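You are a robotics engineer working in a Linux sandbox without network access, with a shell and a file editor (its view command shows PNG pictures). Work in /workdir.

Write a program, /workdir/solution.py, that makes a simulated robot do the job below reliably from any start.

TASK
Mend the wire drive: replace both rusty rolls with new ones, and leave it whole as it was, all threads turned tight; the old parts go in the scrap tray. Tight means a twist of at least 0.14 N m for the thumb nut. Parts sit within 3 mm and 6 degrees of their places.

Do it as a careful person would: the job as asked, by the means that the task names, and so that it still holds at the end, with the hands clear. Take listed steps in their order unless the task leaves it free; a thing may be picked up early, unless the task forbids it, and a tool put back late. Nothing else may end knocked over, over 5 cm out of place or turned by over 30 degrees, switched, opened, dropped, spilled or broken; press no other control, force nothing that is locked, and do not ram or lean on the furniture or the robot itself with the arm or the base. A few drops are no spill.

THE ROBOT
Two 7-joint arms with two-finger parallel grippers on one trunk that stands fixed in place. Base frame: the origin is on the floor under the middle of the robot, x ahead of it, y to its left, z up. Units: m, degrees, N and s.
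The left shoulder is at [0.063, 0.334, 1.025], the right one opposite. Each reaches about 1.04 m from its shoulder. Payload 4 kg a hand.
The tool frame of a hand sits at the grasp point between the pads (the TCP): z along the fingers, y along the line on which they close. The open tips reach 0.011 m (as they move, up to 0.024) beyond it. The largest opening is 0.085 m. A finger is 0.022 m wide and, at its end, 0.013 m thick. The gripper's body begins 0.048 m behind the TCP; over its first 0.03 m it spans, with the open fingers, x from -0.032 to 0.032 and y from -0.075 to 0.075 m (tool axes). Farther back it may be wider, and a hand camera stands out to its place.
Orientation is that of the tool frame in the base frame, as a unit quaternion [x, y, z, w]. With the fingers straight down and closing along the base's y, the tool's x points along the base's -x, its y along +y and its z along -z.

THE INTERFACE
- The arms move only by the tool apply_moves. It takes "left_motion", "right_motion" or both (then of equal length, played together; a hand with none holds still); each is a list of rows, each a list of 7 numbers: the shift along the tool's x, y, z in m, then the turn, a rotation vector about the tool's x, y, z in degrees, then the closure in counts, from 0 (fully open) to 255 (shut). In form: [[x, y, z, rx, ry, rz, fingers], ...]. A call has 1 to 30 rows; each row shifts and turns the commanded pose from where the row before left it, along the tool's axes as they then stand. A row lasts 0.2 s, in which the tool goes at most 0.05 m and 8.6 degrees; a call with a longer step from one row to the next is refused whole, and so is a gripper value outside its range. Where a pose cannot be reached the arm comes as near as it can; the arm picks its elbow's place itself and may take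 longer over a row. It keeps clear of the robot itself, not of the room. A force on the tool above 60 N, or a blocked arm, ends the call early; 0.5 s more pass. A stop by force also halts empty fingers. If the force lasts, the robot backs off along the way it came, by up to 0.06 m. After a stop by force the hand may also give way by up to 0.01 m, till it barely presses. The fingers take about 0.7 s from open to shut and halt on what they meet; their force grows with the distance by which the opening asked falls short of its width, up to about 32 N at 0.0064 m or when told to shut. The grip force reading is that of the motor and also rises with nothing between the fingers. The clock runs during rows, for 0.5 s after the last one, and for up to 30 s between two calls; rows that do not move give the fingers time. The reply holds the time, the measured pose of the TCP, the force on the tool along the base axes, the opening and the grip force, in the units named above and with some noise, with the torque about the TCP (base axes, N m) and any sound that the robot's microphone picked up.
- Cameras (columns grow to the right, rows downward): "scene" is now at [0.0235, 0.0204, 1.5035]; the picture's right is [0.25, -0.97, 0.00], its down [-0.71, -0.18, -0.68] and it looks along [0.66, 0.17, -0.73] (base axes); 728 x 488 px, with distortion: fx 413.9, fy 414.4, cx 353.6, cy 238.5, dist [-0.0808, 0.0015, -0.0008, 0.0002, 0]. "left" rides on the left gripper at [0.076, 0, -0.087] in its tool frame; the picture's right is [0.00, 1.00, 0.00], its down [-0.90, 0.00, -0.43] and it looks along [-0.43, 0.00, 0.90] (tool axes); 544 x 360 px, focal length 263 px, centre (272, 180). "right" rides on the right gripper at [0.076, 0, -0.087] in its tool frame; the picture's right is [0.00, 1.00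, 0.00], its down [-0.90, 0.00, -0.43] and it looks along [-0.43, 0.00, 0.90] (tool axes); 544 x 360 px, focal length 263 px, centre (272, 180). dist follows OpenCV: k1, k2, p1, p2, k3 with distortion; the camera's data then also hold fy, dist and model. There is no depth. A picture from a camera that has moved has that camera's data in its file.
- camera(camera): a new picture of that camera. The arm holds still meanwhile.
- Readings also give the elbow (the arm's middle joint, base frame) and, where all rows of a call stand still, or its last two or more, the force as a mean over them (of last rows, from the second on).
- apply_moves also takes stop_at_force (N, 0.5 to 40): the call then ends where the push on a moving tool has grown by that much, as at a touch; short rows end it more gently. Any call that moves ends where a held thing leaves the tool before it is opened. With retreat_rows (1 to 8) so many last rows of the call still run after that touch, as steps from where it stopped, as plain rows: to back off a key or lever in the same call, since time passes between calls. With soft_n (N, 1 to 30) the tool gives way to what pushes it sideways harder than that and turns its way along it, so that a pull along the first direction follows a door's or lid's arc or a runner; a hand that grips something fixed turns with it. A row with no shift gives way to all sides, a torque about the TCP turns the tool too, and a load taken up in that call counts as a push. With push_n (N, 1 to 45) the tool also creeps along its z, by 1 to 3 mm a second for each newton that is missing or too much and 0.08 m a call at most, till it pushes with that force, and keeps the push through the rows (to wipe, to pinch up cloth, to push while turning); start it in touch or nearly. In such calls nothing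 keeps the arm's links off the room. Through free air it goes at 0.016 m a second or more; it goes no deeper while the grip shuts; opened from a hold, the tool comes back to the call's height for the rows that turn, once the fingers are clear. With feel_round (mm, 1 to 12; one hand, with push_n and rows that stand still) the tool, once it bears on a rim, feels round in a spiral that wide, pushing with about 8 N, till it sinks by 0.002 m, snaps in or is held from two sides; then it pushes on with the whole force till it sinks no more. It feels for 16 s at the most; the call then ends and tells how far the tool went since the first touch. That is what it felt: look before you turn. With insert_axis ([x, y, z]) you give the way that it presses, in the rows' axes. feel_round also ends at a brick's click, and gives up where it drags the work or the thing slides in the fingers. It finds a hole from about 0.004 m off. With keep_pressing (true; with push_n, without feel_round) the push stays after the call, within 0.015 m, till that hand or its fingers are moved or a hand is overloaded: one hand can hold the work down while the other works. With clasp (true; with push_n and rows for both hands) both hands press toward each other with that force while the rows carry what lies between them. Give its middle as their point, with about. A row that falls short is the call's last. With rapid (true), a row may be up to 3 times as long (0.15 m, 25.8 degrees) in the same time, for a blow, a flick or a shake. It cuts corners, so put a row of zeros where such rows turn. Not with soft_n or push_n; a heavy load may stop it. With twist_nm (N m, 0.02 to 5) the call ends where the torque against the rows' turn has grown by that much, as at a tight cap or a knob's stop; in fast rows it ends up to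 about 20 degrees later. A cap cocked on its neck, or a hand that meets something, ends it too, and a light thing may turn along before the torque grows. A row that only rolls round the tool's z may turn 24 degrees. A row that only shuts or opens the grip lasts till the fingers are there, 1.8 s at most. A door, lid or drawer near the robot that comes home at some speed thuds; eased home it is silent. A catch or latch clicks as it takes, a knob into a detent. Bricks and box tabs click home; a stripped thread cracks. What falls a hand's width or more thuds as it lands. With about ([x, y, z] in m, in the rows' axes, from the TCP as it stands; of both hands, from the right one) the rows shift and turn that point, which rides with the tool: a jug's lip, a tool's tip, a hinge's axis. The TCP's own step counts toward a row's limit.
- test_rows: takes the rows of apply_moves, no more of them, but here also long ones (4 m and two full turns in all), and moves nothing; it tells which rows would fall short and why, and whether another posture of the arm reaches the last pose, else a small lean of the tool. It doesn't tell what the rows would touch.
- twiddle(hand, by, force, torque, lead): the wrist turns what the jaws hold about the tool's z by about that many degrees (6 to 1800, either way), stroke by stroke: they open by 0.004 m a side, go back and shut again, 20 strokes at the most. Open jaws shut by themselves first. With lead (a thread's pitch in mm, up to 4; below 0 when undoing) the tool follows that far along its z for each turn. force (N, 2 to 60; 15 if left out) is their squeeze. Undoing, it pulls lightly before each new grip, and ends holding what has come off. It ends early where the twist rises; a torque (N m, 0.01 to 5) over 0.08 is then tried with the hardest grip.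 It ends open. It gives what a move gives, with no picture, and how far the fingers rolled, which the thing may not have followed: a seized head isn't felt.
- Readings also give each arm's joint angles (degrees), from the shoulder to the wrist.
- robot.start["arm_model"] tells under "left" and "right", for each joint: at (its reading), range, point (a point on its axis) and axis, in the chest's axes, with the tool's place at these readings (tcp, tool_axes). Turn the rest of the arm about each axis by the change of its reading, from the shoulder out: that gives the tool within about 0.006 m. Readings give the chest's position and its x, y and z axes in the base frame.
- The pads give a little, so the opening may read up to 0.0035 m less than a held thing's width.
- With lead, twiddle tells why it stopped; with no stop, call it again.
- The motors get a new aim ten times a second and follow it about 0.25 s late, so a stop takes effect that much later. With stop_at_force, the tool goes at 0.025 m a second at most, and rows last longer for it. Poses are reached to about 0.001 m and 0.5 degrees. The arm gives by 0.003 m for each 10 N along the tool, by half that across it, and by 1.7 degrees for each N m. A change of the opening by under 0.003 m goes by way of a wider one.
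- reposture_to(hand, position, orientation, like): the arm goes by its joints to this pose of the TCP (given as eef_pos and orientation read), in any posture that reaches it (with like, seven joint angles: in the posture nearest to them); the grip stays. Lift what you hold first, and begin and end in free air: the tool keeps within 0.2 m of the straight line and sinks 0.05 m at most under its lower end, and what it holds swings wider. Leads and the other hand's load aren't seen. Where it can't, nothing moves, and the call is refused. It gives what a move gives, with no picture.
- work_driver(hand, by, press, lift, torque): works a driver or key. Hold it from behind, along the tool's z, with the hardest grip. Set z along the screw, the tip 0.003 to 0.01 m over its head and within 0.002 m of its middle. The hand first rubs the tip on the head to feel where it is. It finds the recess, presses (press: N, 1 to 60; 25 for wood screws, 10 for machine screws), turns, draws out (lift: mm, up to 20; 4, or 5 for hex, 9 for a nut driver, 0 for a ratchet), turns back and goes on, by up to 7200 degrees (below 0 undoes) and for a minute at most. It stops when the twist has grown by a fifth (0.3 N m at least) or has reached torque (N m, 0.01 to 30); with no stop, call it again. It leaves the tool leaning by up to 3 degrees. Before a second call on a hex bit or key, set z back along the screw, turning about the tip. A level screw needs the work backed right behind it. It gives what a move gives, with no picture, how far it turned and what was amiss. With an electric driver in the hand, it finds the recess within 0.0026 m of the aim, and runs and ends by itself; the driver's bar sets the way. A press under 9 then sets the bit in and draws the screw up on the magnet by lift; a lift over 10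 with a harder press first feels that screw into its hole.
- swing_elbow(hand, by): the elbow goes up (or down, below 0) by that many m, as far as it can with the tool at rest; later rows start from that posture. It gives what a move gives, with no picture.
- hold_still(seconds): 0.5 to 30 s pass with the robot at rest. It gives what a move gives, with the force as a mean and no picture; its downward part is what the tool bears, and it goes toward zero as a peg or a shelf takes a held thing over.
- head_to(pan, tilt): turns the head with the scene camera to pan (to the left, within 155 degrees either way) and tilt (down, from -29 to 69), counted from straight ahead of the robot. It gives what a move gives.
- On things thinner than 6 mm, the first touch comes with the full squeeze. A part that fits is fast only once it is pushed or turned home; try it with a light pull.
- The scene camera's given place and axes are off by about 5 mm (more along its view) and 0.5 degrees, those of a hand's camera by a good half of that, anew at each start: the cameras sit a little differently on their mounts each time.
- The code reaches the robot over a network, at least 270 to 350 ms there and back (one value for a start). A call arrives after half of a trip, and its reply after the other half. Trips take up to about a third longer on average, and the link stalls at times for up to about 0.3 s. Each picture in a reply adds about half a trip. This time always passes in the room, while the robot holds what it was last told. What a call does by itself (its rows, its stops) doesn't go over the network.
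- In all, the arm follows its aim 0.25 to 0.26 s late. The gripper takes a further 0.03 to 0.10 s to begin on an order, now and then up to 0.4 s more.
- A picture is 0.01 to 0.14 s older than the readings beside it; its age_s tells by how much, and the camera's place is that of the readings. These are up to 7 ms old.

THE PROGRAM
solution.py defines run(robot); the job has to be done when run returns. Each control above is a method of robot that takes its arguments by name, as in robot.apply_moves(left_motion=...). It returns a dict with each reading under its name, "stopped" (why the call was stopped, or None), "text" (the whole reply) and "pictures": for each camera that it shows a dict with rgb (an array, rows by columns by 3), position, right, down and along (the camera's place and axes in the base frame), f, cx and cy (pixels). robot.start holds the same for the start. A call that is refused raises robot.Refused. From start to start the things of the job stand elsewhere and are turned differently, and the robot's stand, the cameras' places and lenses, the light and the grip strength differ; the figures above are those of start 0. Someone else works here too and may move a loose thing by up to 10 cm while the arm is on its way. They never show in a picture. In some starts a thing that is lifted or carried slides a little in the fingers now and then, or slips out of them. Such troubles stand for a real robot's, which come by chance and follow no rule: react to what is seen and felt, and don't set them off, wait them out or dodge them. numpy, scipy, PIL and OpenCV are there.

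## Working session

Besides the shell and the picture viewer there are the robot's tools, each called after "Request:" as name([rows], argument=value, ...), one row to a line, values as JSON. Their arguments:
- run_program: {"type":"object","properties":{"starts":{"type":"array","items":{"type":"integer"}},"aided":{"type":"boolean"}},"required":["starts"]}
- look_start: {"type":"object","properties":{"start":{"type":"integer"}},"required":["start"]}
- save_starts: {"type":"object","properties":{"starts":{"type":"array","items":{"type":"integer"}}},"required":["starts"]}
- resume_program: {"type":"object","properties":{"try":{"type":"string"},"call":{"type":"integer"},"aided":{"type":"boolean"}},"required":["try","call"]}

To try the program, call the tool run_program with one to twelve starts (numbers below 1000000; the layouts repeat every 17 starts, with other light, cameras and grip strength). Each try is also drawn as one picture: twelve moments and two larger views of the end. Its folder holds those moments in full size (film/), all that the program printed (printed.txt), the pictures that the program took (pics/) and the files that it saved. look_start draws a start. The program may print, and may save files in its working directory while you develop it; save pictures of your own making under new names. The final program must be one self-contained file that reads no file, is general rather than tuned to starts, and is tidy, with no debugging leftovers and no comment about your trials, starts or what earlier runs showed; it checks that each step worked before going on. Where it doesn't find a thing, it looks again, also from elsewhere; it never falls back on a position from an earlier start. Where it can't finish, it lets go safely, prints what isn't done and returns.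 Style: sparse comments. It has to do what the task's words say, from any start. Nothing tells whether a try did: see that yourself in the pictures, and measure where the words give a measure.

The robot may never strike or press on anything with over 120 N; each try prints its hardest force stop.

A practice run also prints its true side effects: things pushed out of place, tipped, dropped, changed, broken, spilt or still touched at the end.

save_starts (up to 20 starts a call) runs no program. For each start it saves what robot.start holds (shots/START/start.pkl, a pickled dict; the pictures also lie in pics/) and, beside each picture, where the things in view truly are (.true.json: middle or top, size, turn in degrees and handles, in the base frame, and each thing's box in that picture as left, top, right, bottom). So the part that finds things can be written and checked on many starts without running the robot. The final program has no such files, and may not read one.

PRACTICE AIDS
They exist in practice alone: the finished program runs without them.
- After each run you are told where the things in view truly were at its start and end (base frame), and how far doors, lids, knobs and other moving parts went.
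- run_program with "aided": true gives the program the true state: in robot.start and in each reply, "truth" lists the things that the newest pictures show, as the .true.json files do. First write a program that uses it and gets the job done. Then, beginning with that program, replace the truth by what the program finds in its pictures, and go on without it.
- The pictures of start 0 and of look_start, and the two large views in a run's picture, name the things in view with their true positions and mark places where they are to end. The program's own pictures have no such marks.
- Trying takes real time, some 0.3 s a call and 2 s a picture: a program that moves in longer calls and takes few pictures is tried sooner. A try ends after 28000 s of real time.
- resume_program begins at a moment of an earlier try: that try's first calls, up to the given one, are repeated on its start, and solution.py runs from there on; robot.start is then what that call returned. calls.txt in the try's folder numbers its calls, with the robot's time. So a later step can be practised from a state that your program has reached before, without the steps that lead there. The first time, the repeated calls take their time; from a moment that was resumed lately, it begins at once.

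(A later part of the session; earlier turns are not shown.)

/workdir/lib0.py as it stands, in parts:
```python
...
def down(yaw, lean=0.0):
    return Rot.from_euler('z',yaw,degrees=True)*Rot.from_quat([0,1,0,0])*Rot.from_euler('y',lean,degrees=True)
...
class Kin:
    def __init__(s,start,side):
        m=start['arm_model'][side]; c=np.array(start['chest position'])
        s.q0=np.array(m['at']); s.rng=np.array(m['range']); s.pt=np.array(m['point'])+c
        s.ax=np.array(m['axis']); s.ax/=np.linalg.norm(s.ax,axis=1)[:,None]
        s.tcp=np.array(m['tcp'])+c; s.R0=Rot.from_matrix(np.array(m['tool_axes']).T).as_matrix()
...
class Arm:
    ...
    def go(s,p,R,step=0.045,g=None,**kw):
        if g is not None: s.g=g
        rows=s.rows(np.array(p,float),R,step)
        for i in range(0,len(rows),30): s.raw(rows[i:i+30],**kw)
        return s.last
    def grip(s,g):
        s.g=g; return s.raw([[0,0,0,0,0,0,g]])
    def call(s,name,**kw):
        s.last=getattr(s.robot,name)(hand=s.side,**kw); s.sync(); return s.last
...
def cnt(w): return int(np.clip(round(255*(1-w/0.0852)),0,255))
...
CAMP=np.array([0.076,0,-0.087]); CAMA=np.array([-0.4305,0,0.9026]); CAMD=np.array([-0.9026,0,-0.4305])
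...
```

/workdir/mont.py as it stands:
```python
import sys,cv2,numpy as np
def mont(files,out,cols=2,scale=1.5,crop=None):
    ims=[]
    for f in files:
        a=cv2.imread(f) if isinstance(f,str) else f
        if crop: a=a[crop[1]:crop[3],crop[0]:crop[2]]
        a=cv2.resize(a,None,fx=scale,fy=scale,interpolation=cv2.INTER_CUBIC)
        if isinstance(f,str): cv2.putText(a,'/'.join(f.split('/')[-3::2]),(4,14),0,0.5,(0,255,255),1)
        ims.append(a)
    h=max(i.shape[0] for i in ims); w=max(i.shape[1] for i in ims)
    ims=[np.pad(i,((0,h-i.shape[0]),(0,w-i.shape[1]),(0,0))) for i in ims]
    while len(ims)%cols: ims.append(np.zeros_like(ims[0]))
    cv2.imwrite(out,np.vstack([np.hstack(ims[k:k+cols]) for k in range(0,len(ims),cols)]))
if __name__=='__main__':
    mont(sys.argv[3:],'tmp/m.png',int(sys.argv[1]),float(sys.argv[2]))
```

```bash
cd /workdir; sh() { sed 's/stopped in row \([0-9]*\) (left hand):/STOP\1/; s/; cp .* j7/ j7/; s/the left tool went since the first touch/went/; s/ in hand//' | cut -c1-${1:-170}; }; grep -v "turn\|tight\|exact\|pull[67]" runs/008_start6/printed.txt | sh 190| sed -n '14,92p' | grep -v "lying\|held\|# put\|on stud"; echo; grep -h "twiddle" runs/008*/printed.txt | sh 400
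```

```text
# lift t240.7 [0.7046 0.0856 0.8746] F[0.2 0.2 0.6] T[-0.02 0.01 0.02] w0.026 j7 -148
   T nut off [0.704, 0.086, 0.865] 85.0 0 [ 0.7 -0.  24.3]
   T put thumb nut [0.594, 0.184, 0.749] 32.0 0 [ 1.8 -1.3 63.2]
# bar t261.6 [0.7045 0.1198 0.8404] F[0.8 -0.1 0.1] mF[-0.27 0.01 0.04] T[-0.01 -0.01 0.02] w0.0201 j7 -93
# lift t263.4 [0.7047 0.1191 0.8631] F[-0.1 0.0 0.2] T[0.02 0.02 -0.03] w0.0201 j7 -94
   T bar off [0.704, 0.119, 0.863] -90.0 0 [ 0.3  0.1 20.6]
   T put keeper bar [0.533, 0.059, 0.744] -90.0 0 [ 1.2 -1.1 61.6]
# rusty t287.1 [0.7044 0.1557 0.8265] F[-0.4 -0.4 -0.2] mF[-0.21 -0.2 -0.04] T[0.0 0.01 0.02] w0.0401 j7 -88
# lift t289.5 [0.7054 0.1555 0.861] F[0.1 0.1 -1.3] T[-0.02 0.01 0.01] w0.0401 j7 -89
   T rusty off [0.705, 0.156, 0.867] -90.0 0 [ 0.1 -0.  16.9]
   T put rusty roll [0.74, 0.32, 0.75] -90.0 0 [ 0.3 -1.5 58.2]
# rusty t307.2 [0.7039 0.0842 0.8269] F[-1.0 -0.4 -0.4] mF[-0.15 -0.15 0.23] T[0.0 -0.03 0.02] w0.0401 j7 -98
# lift t309.5 [0.7048 0.085 0.8611] F[0.2 0.4 -1.6] T[0.0 0.0 0.0] w0.0401 j7 -99
   T rusty off [0.705, 0.085, 0.865] -90.0 0 [-0.2  0.4 17.5]
   T put rusty roll [0.714, 0.359, 0.75] -90.0 0 [-2.1  1.7 57.6]
# table t340.3 [0.5494 -0.0862 0.7605] F[-0.2 -0.9 -0.5] T[-0.02 -0.01 0.0] w0.0538 STOP1 touch j7 -116
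# new t342.6 [0.5493 -0.0873 0.7645] F[1.1 -1.2 0.5] mF[-0.13 -0.05 0.07] T[0.0 -0.04 -0.02] w0.0395 j7 -116
off [-0.6  1.7]
   T new over [0.703, 0.158, 0.844] -66.0 0 [-0.6 -0.4 18.3]
# touch t357.1 [0.7037 0.1573 0.8275] F[1.0 -2.1 -0.1] T[-0.02 -0.02 0.01] w0.0395 STOP1 touch j7 -94
   T new touch [0.704, 0.157, 0.809] -67.0 0 [-0.2  0.3 18.5]
   T new mounted [0.704, 0.157, 0.809] -67.0 0 [-2.6  0.5 74.4]
# table t368.3 [0.5974 0.0698 0.7602] F[-0.7 -0.1 1.5] T[-0.01 -0.03 0.0] w0.0539 STOP1 touch j7 -99
# new t371.4 [0.5971 0.0709 0.7644] F[-0.5 0.2 0.0] mF[-0.05 -0.02 0.43] T[0.0 -0.04 0.0] w0.0387 j7 -100
off [-0.7  1.4]
   T new over [0.703, 0.086, 0.845] -12.0 0 [-1.  -0.8 18.2]
# touch t384.7 [0.7035 0.0847 0.8363] F[1.4 -2.2 -2.9] T[-0.06 -0.05 -0.01] w0.0387 STOP1 touch j7 -102
   T new touch [0.704, 0.084, 0.818] -13.0 2 [-0.7  0.5 18.3]
# feel t403.3 [0.7045 0.0833 0.8265] F[0.6 2.2 5.2] mF[0.32 -0.66 6.29] T[-0.04 -0.07 0.01] w0.0387 went: [0.0008 -0.0014 -0.0011] j7 -104
# touch t404.8 [0.7039 0.0838 0.8266] F[-0.3 0.7 0.2] T[0.01 0.01 0.0] w0.0387 STOP1 touch j7 -103
   T new touch [0.704, 0.084, 0.809] -15.0 0 [ 0.   0.1 17.6]
   T new mounted [0.704, 0.084, 0.809] -15.0 0 [-0.6  1.9 75.1]
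# table t414.9 [0.5347 0.0611 0.7628] F[-0.3 1.3 0.4] T[-0.03 -0.03 0.01] w0.0358 STOP1 touch j7 -102
# bar t417.2 [0.5335 0.0605 0.7646] F[-0.7 -0.3 -0.5] mF[-0.23 0.04 0.11] T[0.01 0.01 -0.01] w0.0203 j7 -102
off [-0.1  0.8]
   T bar over [0.705, 0.121, 0.844] -90.0 0 [-1.9  0.6 19.7]
# touch t427.2 [0.7046 0.1227 0.8391] F[0.2 -0.4 1.2] T[-0.09 0.04 0.02] w0.0203 STOP1 touch j7 -99
   T bar touch [0.705, 0.121, 0.819] -90.0 0 [-1.6  0.4 20.1]
   T bar mounted [0.704, 0.121, 0.819] -90.0 0 [-0.7 -0.7 67.3]
off [0.2 1. ]
   T nut over [0.705, 0.156, 0.847] 73.0 1 [-1.9  0.  20.6]
# touch t452.2 [0.7029 0.1568 0.8595] F[0.1 -0.6 -0.3] T[0.04 -0.04 -0.01] w0.0259 STOP1 touch j7 -132
   T nut touch [0.704, 0.156, 0.839] 73.0 0 [-1.3  0.  20.5]
# feel t470.2 [0.7029 0.1572 0.8591] F[-0.4 -0.3 7.5] mF[-1.07 0.28 5.54] T[0.1 -0.11 0.0] w0.0258 went: [-0.0001 0.0003 -0.0004] j7 -133
   T nut felt [0.704, 0.156, 0.839] 71.0 0 [-1.4 -0.1 20.1]
# start t479.2 [0.7028 0.1555 0.8583] F[0.8 0.2 5.3] T[0.08 0.13 0.01] w0.0258 j7 136
   T nut started [0.704, 0.156, 0.838] 140.0 0 [-1.4  0.  20.3]
# pull t481.4 [0.7028 0.1554 0.8584] F[3.0 -1.6 0.9] mF[2.84 -1.65 0.7] T[0.23 0.03 -0.06] w0.0258 j7 136
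   T nut pulled [0.704, 0.156, 0.838] 140.0 0 [-1.4  0.1 20.4]
# twiddle t600.6 [0.7041 0.1561 0.8525] F[-0.2 -0.9 0.4] mF[-0.01 -0.15 0.44] T[0.01 0.03 -0.01] w0.038 fingers rolled: 408.0 strokes: 5 stopped: the twist at the wrist rose to the torque as
   T nut down [0.704, 0.156, 0.833] 78.0 0 [-0.1 -0.  19.5]
   T nut done [0.704, 0.156, 0.833] 72.0 0 [ 0.9 -0.1 53.1]
off [ 0.5 -0.2]
   T nut over [0.704, 0.083, 0.848] 69.0 1 [-1.  -0.6 19.7]

# twiddle t549.0 [0.7039 0.2058 0.8526] F[-0.4 -1.4 -0.7] mF[-0.01 -0.1 -0.1] T[-0.01 -0.01 0.02] w0.0383 fingers rolled: 383.0 strokes: 5 stopped: the twist at the wrist rose to the torque asked for j7 32
# twiddle t576.1 [0.7035 0.2063 0.8519] F[0.4 -0.7 0.1] mF[0.12 0.23 0.16] T[-0.01 0.0 -0.02] w0.0388 fingers rolled: 408.0 strokes: 5 stopped: the twist at the wrist rose to the torque asked for j7 -20
# twiddle t567.6 [0.7038 0.1558 0.8489] F[0.5 1.4 -0.3] mF[0.16 0.08 -0.1] T[0.0 0.02 -0.03] w0.0382 fingers rolled: 383.0 strokes: 5 stopped: the twist at the wrist rose to the torque asked for j7 28
# twiddle t564.1 [0.7039 0.1555 0.8516] F[-0.3 -0.6 0.6] mF[-0.22 0.08 -0.07] T[0.02 0.01 -0.01] w0.0386 fingers rolled: 383.0 strokes: 5 stopped: the twist at the wrist rose to the torque asked for j7 24
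# twiddle t600.6 [0.7041 0.1561 0.8525] F[-0.2 -0.9 0.4] mF[-0.01 -0.15 0.44] T[0.01 0.03 -0.01] w0.038 fingers rolled: 408.0 strokes: 5 stopped: the twist at the wrist rose to the torque asked for j7 -24
```

```bash
cd /workdir; sh() { sed 's/stopped in row \([0-9]*\) (left hand):/STOP\1/; s/; cp .* j7/ j7/; s/the left tool went since the first touch/went/; s/ in hand//' | cut -c1-${1:-170}; }; echo START7; grep -n "rusty\|nut\|# put\|# lift" runs/008_start7/printed.txt | sed -n '1,42p'| grep -v "# put\|on stud" | sh 230; echo START2;  grep -n "rusty\|# lift" runs/008_start2/printed.txt | tail -7| sh 200; echo; grep -h "# pull[0-9]" runs/008_start{0,14}/printed.txt | sh 110
```

```text
START7
9:# lift t107.3 [0.7043 0.207 0.8747] F[-0.1 0.6 -0.1] T[-0.03 0.01 0.0] w0.0253 j7 -145
10:   T nut off [0.705, 0.207, 0.866] 85.0 1 [-0.   0.  22.4]
11:   T held low thumb nut [0.532, 0.229, 0.76] 15.0 0 [-0.2 -0.2 22.7]
13:   T put thumb nut [0.532, 0.229, 0.749] 15.0 0 [-0.7 -0.8 61.9]
16:# lift t221.4 [0.7034 0.1358 0.8742] F[0.8 -1.1 0.4] T[0.05 0.02 0.0] w0.0252 j7 -148
17:   T nut off [0.703, 0.135, 0.866] 78.0 0 [-0.2 -0.5 22.5]
18:   T held low thumb nut [0.594, 0.233, 0.759] 18.0 1 [-0.1  0.2 22.1]
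20:   T put thumb nut [0.594, 0.232, 0.749] 18.0 0 [-1.2 -0.4 62.3]
24:# lift t242.7 [0.7034 0.1705 0.8636] F[0.6 -0.4 0.2] T[0.02 -0.06 0.01] w0.02 j7 -84
31:# rusty t261.7 [0.7041 0.2059 0.827] F[0.0 0.5 0.4] mF[-0.13 -0.05 0.17] T[0.03 -0.01 0.03] w0.0398 j7 -80
32:# lift t263.9 [0.7062 0.2074 0.8615] F[0.1 0.8 -0.7] T[0.01 0.03 0.0] w0.0398 j7 -82
33:   T rusty off [0.706, 0.207, 0.867] -90.0 0 [-0.   0.1 18.4]
34:   T held low rusty roll [0.701, 0.389, 0.758] -90.0 0 [ 0.  -1.5 19.2]
36:   T put rusty roll [0.701, 0.388, 0.75] -90.0 0 [-0.3 -0.7 56.9]
39:# rusty t285.2 [0.7034 0.1341 0.8264] F[0.2 -0.8 0.0] mF[-0.01 0.06 -0.02] T[-0.02 -0.02 0.01] w0.0396 j7 -89
40:# lift t287.5 [0.7029 0.1346 0.8616] F[0.1 -0.5 -0.8] T[-0.03 0.02 0.0] w0.0396 j7 -90
41:   T rusty off [0.704, 0.135, 0.866] -90.0 0 [ 0.1  0.5 17.1]
42:   T held low rusty roll [0.701, 0.389, 0.75] -91.0 0 [-41.9 -22.   25.8]
44:   T put rusty roll [0.701, 0.389, 0.75] -91.0 0 [-40.8 -21.7  57. ]
77:   T nut lying [0.533, 0.276, 0.752] 12.0 41 [47.2 -2.3 66.8]
78:   T nut held [0.532, 0.278, 0.783] 11.0 43 [ 2.8 -0.2 13.7]
79:   T nut held [0.702, 0.208, 0.87] 67.0 43 [ 2.1  0.2 13.2]
82:   T nut over [0.704, 0.207, 0.854] 67.0 43 [ 2.4 -0.4 14.2]
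84:   T nut touch [0.705, 0.208, 0.846] 67.0 43 [ 2.6  0.4 14.4]
86:   T nut felt [0.709, 0.214, 0.842] 65.0 44 [ 2.7  0.4 13.5]
88:   T nut started [0.697, 0.212, 0.839] 135.0 42 [ 2.2 -0.3 13.7]
90:   T nut pulled [0.709, 0.21, 0.846] 135.0 43 [ 2.2 -0.5 13.5]
92:   T nut down [0.742, 0.188, 0.804] -17.0 180 [-37.9  14.7  55.1]
101:   T nut done [0.742, 0.188, 0.804] -17.0 180 [-28.6  28.7  79.1]
102:   T nut lying [0.594, 0.232, 0.749] 18.0 0 [ 3.8  0.2 70.5]
103:   T nut held [0.593, 0.233, 0.778] 17.0 1 [ 1.8  0.4 20.7]
104:   T nut held [0.701, 0.135, 0.862] 69.0 1 [ 1.6  0.6 21.7]
107:   T nut over [0.704, 0.133, 0.847] 69.0 1 [ 1.8  0.1 21.5]
109:   T nut touch [0.704, 0.134, 0.839] 69.0 0 [ 1.5  0.1 20.9]
111:   T nut started [0.704, 0.134, 0.838] 140.0 0 [ 1.8 -0.1 21. ]
START2
36:   T put rusty roll [0.596, 0.268, 0.75] -90.0 0 [-0.6  0.6 58.5]
37:   T rusty on stud [0.704, 0.084, 0.809] -90.0 0 [-0.8  1.2 75.6]
39:# rusty t310.1 [0.7039 0.084 0.8269] F[-0.3 0.0 0.4] mF[0.06 -0.03 -0.1] T[0.02 -0.04 0.06] w0.04 j7 -98
40:# lift t312.3 [0.7045 0.0845 0.8616] F[-0.7 -0.8 0.2] T[-0.01 -0.01 -0.02] w0.039 j7 -99
41:   T rusty off [0.704, 0.084, 0.809] -88.0 0 [-0.1 -0.9 57.8]
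42:   T held low rusty roll [0.596, 0.268, 0.75] -90.0 0 [-50.4 -16.7  22.6]
44:   T put rusty roll [0.597, 0.268, 0.75] -91.0 0 [-49.2 -15.6  57.6]

# pull6 t93.9 [0.7038 0.206 0.8577] F[-0.4 3.0 -5.5] mF[-1.12 3.01 -4.95] T[0.04 -0.04 -0.01] w0.0264 j7 -147
# pull7 t107.7 [0.7039 0.2055 0.8655] F[0.1 -0.4 0.0] mF[-0.29 0.02 -0.19] T[0.01 0.0 0.02] w0.0251 j7 -149
# pull6 t208.8 [0.7036 0.1343 0.858] F[0.5 -1.0 -8.0] mF[1.06 -0.79 -6.53] T[-0.03 -0.02 0.04] w0.0255 j7 -148
# pull7 t222.6 [0.7037 0.1335 0.8663] F[-0.5 -0.5 0.6] mF[0.03 -0.03 0.09] T[0.0 0.02 0.02] w0.0251 j7 -146
# pull6 t94.7 [0.704 0.2061 0.8578] F[0.4 0.1 -6.9] mF[0.25 0.39 -6.04] T[0.04 -0.03 0.03] w0.0254 j7 -146
# pull7 t108.1 [0.7038 0.2057 0.8649] F[-0.1 0.5 0.8] mF[-0.48 0.24 -0.06] T[-0.02 0.0 -0.01] w0.0254 j7 -148
# pull6 t211.9 [0.7039 0.1342 0.8574] F[-1.4 2.5 -6.3] mF[-0.88 2.68 -6.51] T[-0.01 0.04 0.0] w0.0258 j7 -147
# pull7 t226.0 [0.7043 0.1338 0.8638] F[-4.9 3.4 -0.6] mF[-4.84 3.91 -0.91] T[0.1 0.07 -0.03] w0.0257 j7 -148
```

```bash
cd /workdir; cat > data.py <<'EOF'
import json,glob,cv2,numpy as np
def load(f):
    d=json.load(open(f[:-4]+'.json')); d={k:(np.array(v,float) if isinstance(v,list) else v) for k,v in d.items()}
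    d['rgb']=cv2.imread(f)[:,:,::-1].copy(); d['file']=f; return d
def seq(run):
    fs=[f for f in sorted(glob.glob(f'runs/{run}/pics/*.png')) if not f.split('/')[-1].startswith('000')]
    log=json.load(open(f'runs/{run}/log.json')); assert len(fs)==len(log),(len(fs),len(log))
    return list(zip(fs,log))
EOF
python3 - <<'EOF'
from data import *
from mont import mont
S=seq('008_start7')
for f,l in S[6:28]:
    print(f[-12:-9],l[0],[(t['centre'],t['tilt']) for t in l[1] if t['name']=='thumb nut'],[t['centre'] for t in l[1] if t['name']=='keeper bar'])
sel=[f for f,l in S if l[0] in('nut lying','nut held')][:2]+[f for f,l in S if l[0] in('nut touch','bare')][1:4]+[f for f,l in S if l[0] in('nut done',)][:1]
mont(sel,'tmp/m.png',3,2.1,crop=(150,90,400,300))
EOF
```

```text
090 bar on studs [([0.532, 0.229, 0.749], 0), ([0.594, 0.232, 0.749], 0)] [[0.704, 0.17, 0.819]]
099 bar off [([0.532, 0.229, 0.749], 0), ([0.594, 0.232, 0.749], 0)] [[0.704, 0.17, 0.863]]
102 held low keeper bar [([0.533, 0.276, 0.752], 41), ([0.594, 0.232, 0.749], 0)] [[0.533, 0.172, 0.751]]
107 put keeper bar [([0.533, 0.276, 0.752], 41), ([0.594, 0.232, 0.749], 0)] [[0.533, 0.172, 0.744]]
110 rusty on stud [([0.533, 0.276, 0.752], 41), ([0.594, 0.232, 0.749], 0)] [[0.533, 0.172, 0.744]]
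117 rusty off [([0.533, 0.276, 0.752], 41), ([0.594, 0.232, 0.749], 0)] [[0.533, 0.172, 0.744]]
120 held low rusty roll [([0.533, 0.276, 0.752], 41), ([0.594, 0.232, 0.749], 0)] [[0.533, 0.172, 0.744]]
124 put rusty roll [([0.533, 0.276, 0.752], 41), ([0.594, 0.232, 0.749], 0)] [[0.533, 0.172, 0.744]]
127 rusty on stud [([0.533, 0.276, 0.752], 41), ([0.594, 0.232, 0.749], 0)] [[0.533, 0.172, 0.744]]
137 rusty off [([0.533, 0.276, 0.752], 41), ([0.594, 0.232, 0.749], 0)] [[0.533, 0.172, 0.744]]
140 held low rusty roll [([0.533, 0.276, 0.752], 41), ([0.594, 0.232, 0.749], 0)] [[0.533, 0.172, 0.744]]
145 put rusty roll [([0.533, 0.276, 0.752], 41), ([0.594, 0.232, 0.749], 0)] [[0.533, 0.172, 0.744]]
148 bare [([0.533, 0.276, 0.752], 41), ([0.594, 0.232, 0.749], 0)] [[0.533, 0.172, 0.744]]
150 bare [([0.533, 0.276, 0.752], 41), ([0.594, 0.232, 0.749], 0)] [[0.533, 0.172, 0.744]]
152 bare [([0.533, 0.276, 0.752], 41), ([0.594, 0.232, 0.749], 0)] [[0.533, 0.172, 0.744]]
157 new lying [([0.533, 0.276, 0.752], 41), ([0.594, 0.232, 0.749], 0)] [[0.533, 0.172, 0.744]]
163 new held [([0.533, 0.276, 0.752], 41), ([0.594, 0.232, 0.749], 0)] [[0.533, 0.172, 0.744]]
166 new held [([0.533, 0.276, 0.752], 41), ([0.594, 0.232, 0.749], 0)] [[0.533, 0.172, 0.744]]
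170 new over [([0.533, 0.276, 0.752], 41), ([0.594, 0.232, 0.749], 0)] [[0.533, 0.172, 0.744]]
172 new touch [([0.533, 0.276, 0.752], 41), ([0.594, 0.232, 0.749], 0)] [[0.533, 0.172, 0.744]]
175 new mounted [([0.533, 0.276, 0.752], 41), ([0.594, 0.232, 0.749], 0)] [[0.533, 0.172, 0.744]]
178 new lying [([0.533, 0.276, 0.752], 41), ([0.594, 0.232, 0.749], 0)] [[0.533, 0.172, 0.744]]
```

View /workdir/tmp/m.png

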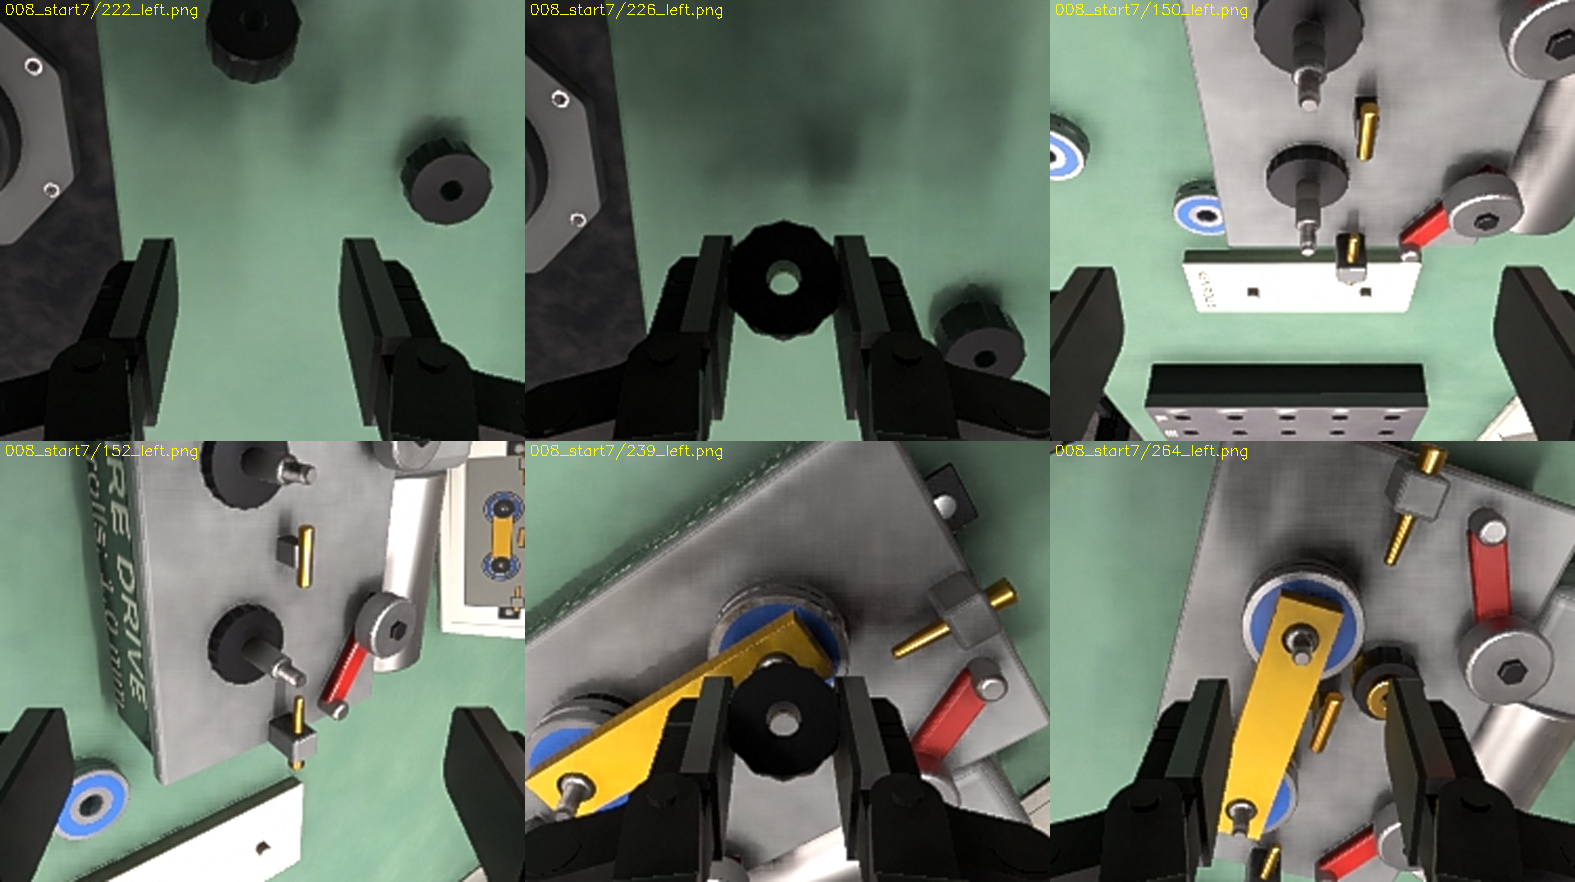

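```bash
cd /workdir; for s in 0 2 6 7 14 15; do echo "S$s: $(grep "T .*\(held\|off\|over\)" runs/008_start$s/printed.txt | sed 's/   T //; s/\[0\..*\] \(-\?[0-9.]* [0-9]*\) in hand/\1/; s/  */ /g; s/held low/HL/; s/thumb //; s/keeper //; s/ roll//' | awk '{printf "%s; ",$0}' | sed 's/-\?[0-9]*\.0 \([0-9]*\) \[/t\1[/g')"; done | cut -c1-1000
python3 - <<'EOF'
import json,glob
for s in (0,2,6,7,14,15):
    log=json.load(open(f'runs/008_start{s}/log.json'))
    for n in('scrap tray','roll board'):
        seen=[]
        for l in log:
            for t in l[1]:
                if t['name']==n and t['centre'] not in seen: seen.append(t['centre'])
        if len(seen)>1: print(s,n,seen)
EOF
```

```text
S0: nut off t1[ 0.1 -0.5 22.6]; HL nut t1[ 0.2 0.3 23.2]; nut off t0[ 0.3 0.4 22.8]; HL nut t0[ 0.6 0.1 22.6]; bar off t0[ 0.7 0.5 21.1]; HL bar t0[-0.3 -0.4 21.4]; rusty off t0[-0.3 -0.1 16.4]; HL rusty t0[-0.6 -0.2 17.2]; rusty off t0[ 0.2 0.2 18. ]; HL rusty t0[-0. 0.3 17.9]; new held t0[-0.6 0.7 16. ]; new held t0[ 0.3 -0.1 17.5]; new over t0[-0.2 0.2 17.9]; new held t0[-1.2 0. 72.8]; new held t0[72.8 -2.1 77.4]; new over t0[145.6 -5.3 53.4]; bar held t0[-2. 0. 19.7]; bar over t0[-1.9 0.3 20.4]; nut held t0[ 1. 0.4 21.2]; nut held t1[ 1. 0.2 20.7]; nut over t1[ 1.3 0. 20.2]; nut held t1[-0.7 0.6 19.4]; nut held t1[-0.8 0. 18.4]; nut over t1[-0.7 -0. 17.9]; 
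S2: nut off t1[ 0. 0.3 22.6]; HL nut t1[-0.7 -0.9 22.8]; nut off t0[-0.2 0.6 21.6]; HL nut t0[-0.9 -0.3 22.8]; bar off t0[-0. -0. 20.7]; HL bar t0[-0.4 -0. 21.3]; rusty off t0[-0.2 -0. 17.3]; HL rusty t0[-0.1 0.6 18.4]; rusty off t0[-0.1 -0.9 57.8]; HL rusty t0[-50.4 -16.7 22.6]; new held t0[-1.3 0.4 16.2]; new held t0[-0.6 -0.1 16.4]; new over t0[-1.1 -0.1 17.3]; new held t0[-0.7 1.8 73.1]; new held t0[72. -0.5 75.4]; new over t0[143.5 -4.1 54.2]; bar held t0[ 0.4 -0.2 20.8]; bar over t0[ 0.7 -0.1 20.5]; nut held t0[ 0.5 -0.1 19.1]; nut held t0[ 0.2 0.1 18.7]; nut over t0[ 1.2 0. 18.8]; nut held t1[ 0.1 -0.4 21.2]; nut held t1[ 0.4 0.4 21.8]; nut over t1[-0.2 0.4 21.3]; 
S6: nut off t0[-0.4 -0.2 21.7]; HL nut t0[-0.6 -0.2 22.1]; nut off t0[ 0.7 -0. 24.3]; HL nut t0[ 0.5 -0.1 24. ]; bar off t0[ 0.3 0.1 20.6]; HL bar t0[ 0.7 -0.6 21.5]; rusty off t0[ 0.1 -0. 16.9]; HL rusty t0[ 0.6 -0.5 17.1]; rusty off t0[-0.2 0.4 17.5]; HL rusty t0[-0.9 -0.3 18.8]; new held t0[-0.7 0.1 16. ]; new held t0[-0.7 -0.3 18.1]; new over t0[-0.6 -0.4 18.3]; new held t0[-0.3 0.1 18.8]; new held t0[-0.5 0.2 18.2]; new over t0[-1. -0.8 18.2]; bar held t0[-1.9 -0. 20.2]; bar over t0[-1.9 0.6 19.7]; nut held t1[-1.9 -0. 21. ]; nut held t1[-1. -0.3 21.3]; nut over t1[-1.9 0. 20.6]; nut held t1[-1.3 0.1 18.4]; nut held t1[-0.9 0. 19.1]; nut over t1[-1. -0.6 19.7]; 
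S7: nut off t1[-0. 0. 22.4]; HL nut t0[-0.2 -0.2 22.7]; nut off t0[-0.2 -0.5 22.5]; HL nut t1[-0.1 0.2 22.1]; bar off t0[ 0.1 0.1 22.7]; HL bar t1[ 0.3 -0. 22.1]; rusty off t0[-0. 0.1 18.4]; HL rusty t0[ 0. -1.5 19.2]; rusty off t0[ 0.1 0.5 17.1]; HL rusty t0[-41.9 -22. 25.8]; new held t0[-1.3 0. 17. ]; new held t0[-1.2 -0.7 17.6]; new over t0[-0.8 0.3 17.5]; new held t0[-1.3 -0.3 16.4]; new held t0[-1.2 0.2 17.3]; new over t0[-1.1 -0.1 17. ]; bar held t0[ 0.1 0.3 19.3]; bar over t0[ 0.7 -0. 20.8]; nut held t43[ 2.8 -0.2 13.7]; nut held t43[ 2.1 0.2 13.2]; nut over t43[ 2.4 -0.4 14.2]; nut held t1[ 1.8 0.4 20.7]; nut held t1[ 1.6 0.6 21.7]; nut over t1[ 1.8 0.1 21.5]; 
S14: nut off t0[-0.8 0. 21.7]; HL nut t0[-0.2 -0. 22.5]; nut off t0[-0.9 0.2 23.3]; HL nut t0[-0.7 -0.2 23.9]; bar off t0[ 0.7 -0.1 20.4]; HL bar t0[-0.1 -0.4 20.6]; rusty off t0[ 0.2 0.1 17.3]; HL rusty t0[-0.4 -0.6 17.8]; rusty off t0[ 0.5 0.5 17.3]; HL rusty t0[-0.4 -0.5 18.1]; new held t0[-0.8 0.9 17. ]; new held t0[-0.2 1.3 17.1]; new over t0[-0.3 -0.1 17.7]; new held t0[ 1.5 0.6 16.6]; new held t0[ 2.2 0.3 16.3]; new over t0[ 1.4 -0.4 16.4]; bar held t0[ 0.6 0. 20.2]; bar over t0[ 0.6 0.1 20.2]; nut held t0[-1.3 0.7 19.9]; nut held t1[-1.3 -0.1 20.6]; nut over t0[-1.1 -0. 19.9]; nut held t0[ 1.7 1. 19.2]; nut held t0[ 1.5 0. 20.5]; nut over t0[ 1.8 0.1 19.9]; 
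S15: nut off t1[ 1.1 0.2 22.7]; HL nut t1[ 0.9 0.1 22. ]; nut off t1[-0.6 -0.4 21.5]; HL nut t1[ 0. 0. 20.6]; bar off t0[ 0.3 0.9 21. ]; HL bar t0[ 1. -0.1 21.7]; rusty off t0[ 0. -0.6 18.1]; HL rusty t0[ 0.9 -0.7 18.9]; rusty off t0[-1.7 0.1 16. ]; HL rusty t0[-0.3 -1.3 20. ]; new held t0[ 0.4 1.7 76.7]; new held t0[-21.3 -87.1 141.4]; new over t0[ -39.4 -153.2 117.6]; bar held t0[-0.5 -0.5 21.2]; bar over t0[ 0.3 -0.3 21.4]; nut held t1[-0.3 0.2 17.4]; nut held t0[-1.6 -0.4 15.8]; nut over t0[-0.5 0.4 16.3]; nut held t1[ 0.2 0.8 18.8]; nut held t1[-0.1 -0.3 19.6]; nut over t1[ 0.4 -0.1 19.5]; 
2 scrap tray [[0.605, 0.293, 0.755], [0.606, 0.293, 0.755], [0.607, 0.293, 0.755]]
7 scrap tray [[0.712, 0.414, 0.755], [0.713, 0.416, 0.755]]
```

```bash
cd /workdir; cat > ortho.py <<'EOF'
import numpy as np,cv2
def proj(c,P):
    d=P-c['position']; z=d@c['along']
    return np.stack([c['cx']+c['f']*(d@c['right'])/z,c['cy']+c['f']*(d@c['down'])/z],-1)
def ortho(c,org,yaw,z,xr,yr,res):
    X,Y=np.meshgrid(np.arange(xr[1],xr[0],-res),np.arange(yr[1],yr[0],-res),indexing='ij')
    a=np.radians(yaw); P=np.stack([org[0]+X*np.cos(a)-Y*np.sin(a),org[1]+X*np.sin(a)+Y*np.cos(a),X*0+z],-1)
    uv=proj(c,P).astype(np.float32)
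    return cv2.remap(np.ascontiguousarray(c['rgb'][:,:,::-1]),uv[...,0],uv[...,1],cv2.INTER_CUBIC)
def grid(im,xr,yr,res,step=0.02):
    for x in np.arange(np.ceil(xr[0]/step)*step,xr[1],step):
        r=int(round((xr[1]-x)/res)); im[r,::4]=(255,255,0); cv2.putText(im,'%d'%round(x*1000),(0,r),0,0.4,(0,255,255))
    for y in np.arange(np.ceil(yr[0]/step)*step,yr[1],step):
        r=int(round((yr[1]-y)/res)); im[::4,min(r,im.shape[1]-1)]=(255,255,0); cv2.putText(im,'%d'%round(y*1000),(r,10),0,0.4,(0,255,255))
    return im
EOF
python3 - <<'EOF'
from data import *; from ortho import *; from mont import mont
xr=(-0.06,0.15); yr=(-0.125,0.125); res=0.0003
ims=[grid(ortho(load(f'runs/005_start0/pics/{i:03d}_left.png'),(0.704,0.17),0,0.795,xr,yr,res),xr,yr,res) for i in (10,17)]
mont(ims,'tmp/m.png',2,1)
for i in (10,17): print(load(f'runs/005_start0/pics/{i:03d}_left.png')['position']-[0.704,0.17,0.74])
EOF
```

```text
Traceback (most recent call last):
  File "<stdin>", line 3, in <module>
  File "/workdir/ortho.py", line 12, in grid
    r=int(round((xr[1]-x)/res)); im[r,::4]=(255,255,0); cv2.putText(im,'%d'%round(x*1000),(0,r),0,0.4,(0,255,255))
                                 ~~^^^^^^^
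IndexError: index 700 is out of bounds for axis 0 with size 700
```

View /workdir/tmp/m.png

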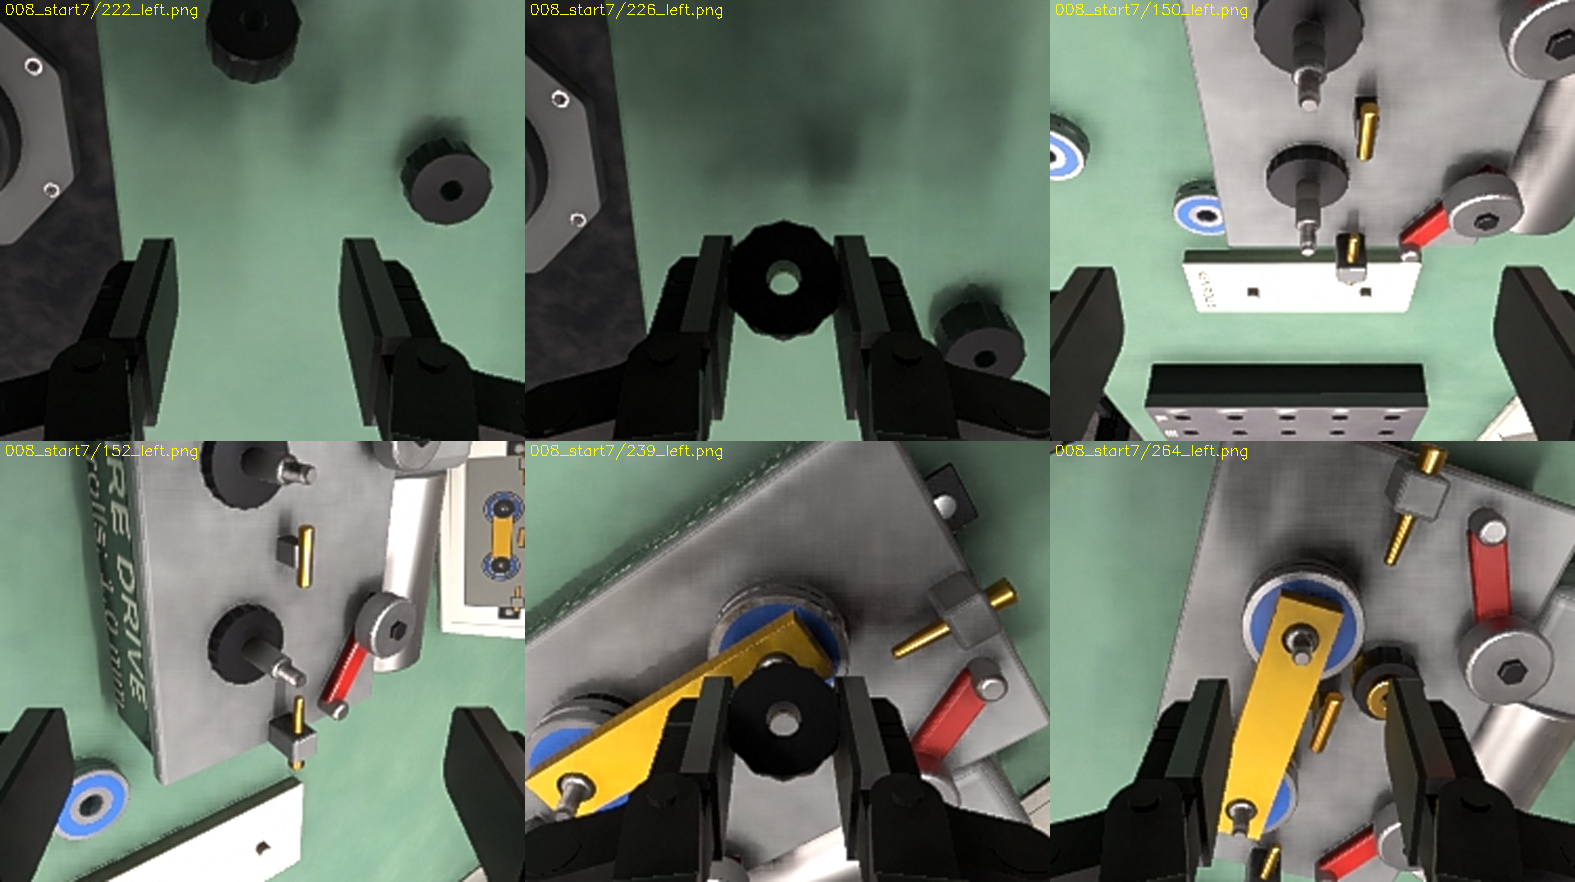

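```bash
cd /workdir; sed -i 's/im\[r,::4\]/im[min(r,im.shape[0]-1),::4]/' ortho.py; python3 - <<'EOF'
from data import *; from ortho import *; from mont import mont
xr=(-0.06,0.15); yr=(-0.125,0.125); res=0.0003
ims=[grid(ortho(load(f'runs/005_start0/pics/{i:03d}_left.png'),(0.704,0.17),0,0.795,xr,yr,res),xr,yr,res) for i in (10,17)]
mont(ims,'tmp/m.png',2,1)
for i in (10,17): print(load(f'runs/005_start0/pics/{i:03d}_left.png')['position']-[0.704,0.17,0.74])
EOF
grep -A1 "new lying" runs/008_start{0,2,15}/printed.txt | grep "# table" | cut -c1-120
```

```text
[-0.0222  0.0262  0.3068]
[-0.0702 -0.0527  0.2715]
runs/008_start0/printed.txt-# table t326.5 [0.6366 0.0338 0.7603] F[-0.5 -0.9 0.5] T[-0.01 -0.03 0.03] w0.0543 stopped i
runs/008_start0/printed.txt-# table t353.1 [0.6183 0.189 0.7767] F[-0.5 -0.7 1.1] T[-0.05 -0.05 0.0] w0.0539 stopped in 
runs/008_start2/printed.txt-# table t343.5 [0.5377 -0.1238 0.7602] F[0.4 -0.1 1.0] T[0.01 0.04 -0.02] w0.0543 stopped in
runs/008_start2/printed.txt-# table t369.5 [0.6012 0.096 0.7765] F[-0.7 -0.2 0.5] T[-0.04 -0.01 -0.02] w0.0546 stopped i
runs/008_start15/printed.txt-# table t319.3 [0.6178 0.1358 0.7767] F[0.2 0.6 0.5] T[0.03 -0.01 -0.01] w0.0543 stopped in
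```

View /workdir/tmp/m.png

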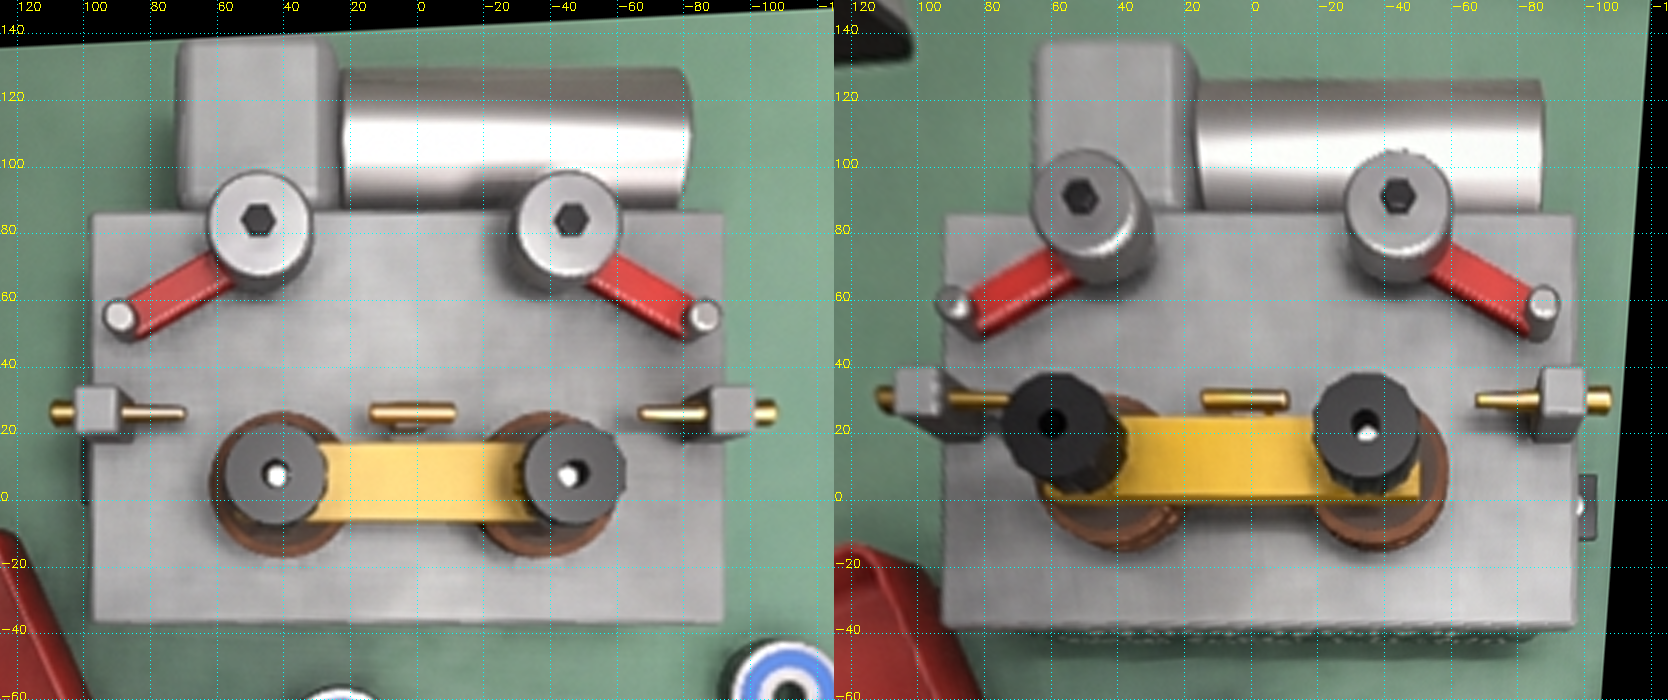

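```bash
cd /workdir; cat lib0.py > solution.py; cat >> solution.py <<'EOF'
import json
def run(robot):
    L=Arm(robot,'left'); Rt=Arm(robot,'right'); K=Kin(robot.start,'left')
    Rt.go([0.42,-0.42,1.1],down(0))
    R=Rot.from_matrix(np.array([[0,-0.4305,-0.9026],np.cross([0,0.9026,-0.4305],[0,-0.4305,-0.9026]),[0,0.9026,-0.4305]]).T)
    p=np.array([0.55,-0.2,1.05])-R.apply(CAMP)
    Rt.call('reposture_to',position=list(p),orientation=list(R.as_quat()))
    log=[]
    for yaw,ws in((-90,(0.085,0.052,0.034)),(-180,(0.052,))):
        L.go([0.55,0.10,1.0],down(yaw))
        for w in ws:
            L.grip(cnt(w)); robot.camera(camera='right'); log.append((L.last['left_eef_pos'],L.last['left_orientation'],L.last['left_grip_width']))
    json.dump(log,open('log.json','w'))
EOF
```

```text
(no output)
```

Request:
run_program(starts=[0])

```text
start 0: the program ran to its end; ended at 30 s after 12 calls; force stops 0; side effects: none; picture: runs/009_start0/film.png
truly, at the start (base frame, m): new roll middle [0.636, 0.033, 0.746], turned -52.0 degrees; new roll middle [0.619, 0.189, 0.746], turned -20.0 degrees; keeper bar middle [0.704, 0.17, 0.819], turned -90.0 degrees; thumb nut middle [0.704, 0.206, 0.833], turned -90.0 degrees; thumb nut middle [0.704, 0.134, 0.833], turned -90.0 degrees; rusty roll middle [0.704, 0.206, 0.809], turned -90.0 degrees; rusty roll middle [0.704, 0.134, 0.809], turned -90.0 degrees; scrap top [0.622, 0.343, 0.744], turned -66.0 degrees; scrap tray middle [0.622, 0.343, 0.755], turned -66.0 degrees
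truly, at the end (base frame, m): new roll middle [0.636, 0.033, 0.746], turned -52.0 degrees; new roll middle [0.619, 0.189, 0.746], turned -20.0 degrees; keeper bar middle [0.704, 0.17, 0.819], turned -90.0 degrees; thumb nut middle [0.704, 0.206, 0.833], turned -90.0 degrees; thumb nut middle [0.704, 0.134, 0.833], turned -90.0 degrees; rusty roll middle [0.704, 0.206, 0.809], turned -90.0 degrees; rusty roll middle [0.704, 0.134, 0.809], turned -90.0 degrees; scrap top [0.622, 0.343, 0.744], turned -66.0 degrees; roll board middle [0.701, -0.045, 0.75], turned -90.0 degrees; scrap tray middle [0.622, 0.343, 0.755], turned -66.0 degrees
```

```bash
cd /workdir; grep -il "crack\|sound" runs/008*/printed.txt; grep -ho "sound[^|]\{0,60\}" runs/008*/printed.txt | sort | uniq -c | head; python3 - <<'EOF'
from data import *; from ortho import *; from mont import mont
from scipy.spatial.transform import Rotation as Rot
ims=[]
for k,(f,l) in enumerate(seq('009_start0')):
    if k==0: continue
    c=load(f); R=Rot.from_quat(l[1]); res=0.0005
    Z,U=np.meshgrid(np.arange(-0.22,0.04,res),np.arange(-0.13,0.13,res),indexing='ij')
    P=np.stack([0*U,U,Z] if k<3 else [U,0*U,Z],-1)@R.as_matrix().T+l[0]
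    uv=proj(c,P).astype(np.float32); im=cv2.remap(np.ascontiguousarray(c['rgb'][:,:,::-1]),uv[...,0],uv[...,1],cv2.INTER_CUBIC)
    im=(255*(im/255.)**0.5).astype(np.uint8)
    for z in range(-220,40,20): r=int((z+220)*2); im[r,::4]=(255,255,0); cv2.putText(im,str(z),(0,r),0,0.4,(0,255,255))
    for u in range(-120,130,20): r=int((u+130)*2); im[::4,r]=(255,255,0); cv2.putText(im,str(u),(r,515),0,0.4,(0,255,255))
    ims.append(im)
mont(ims,'tmp/m.png',3,1)
EOF
```

```text
(no output)
```

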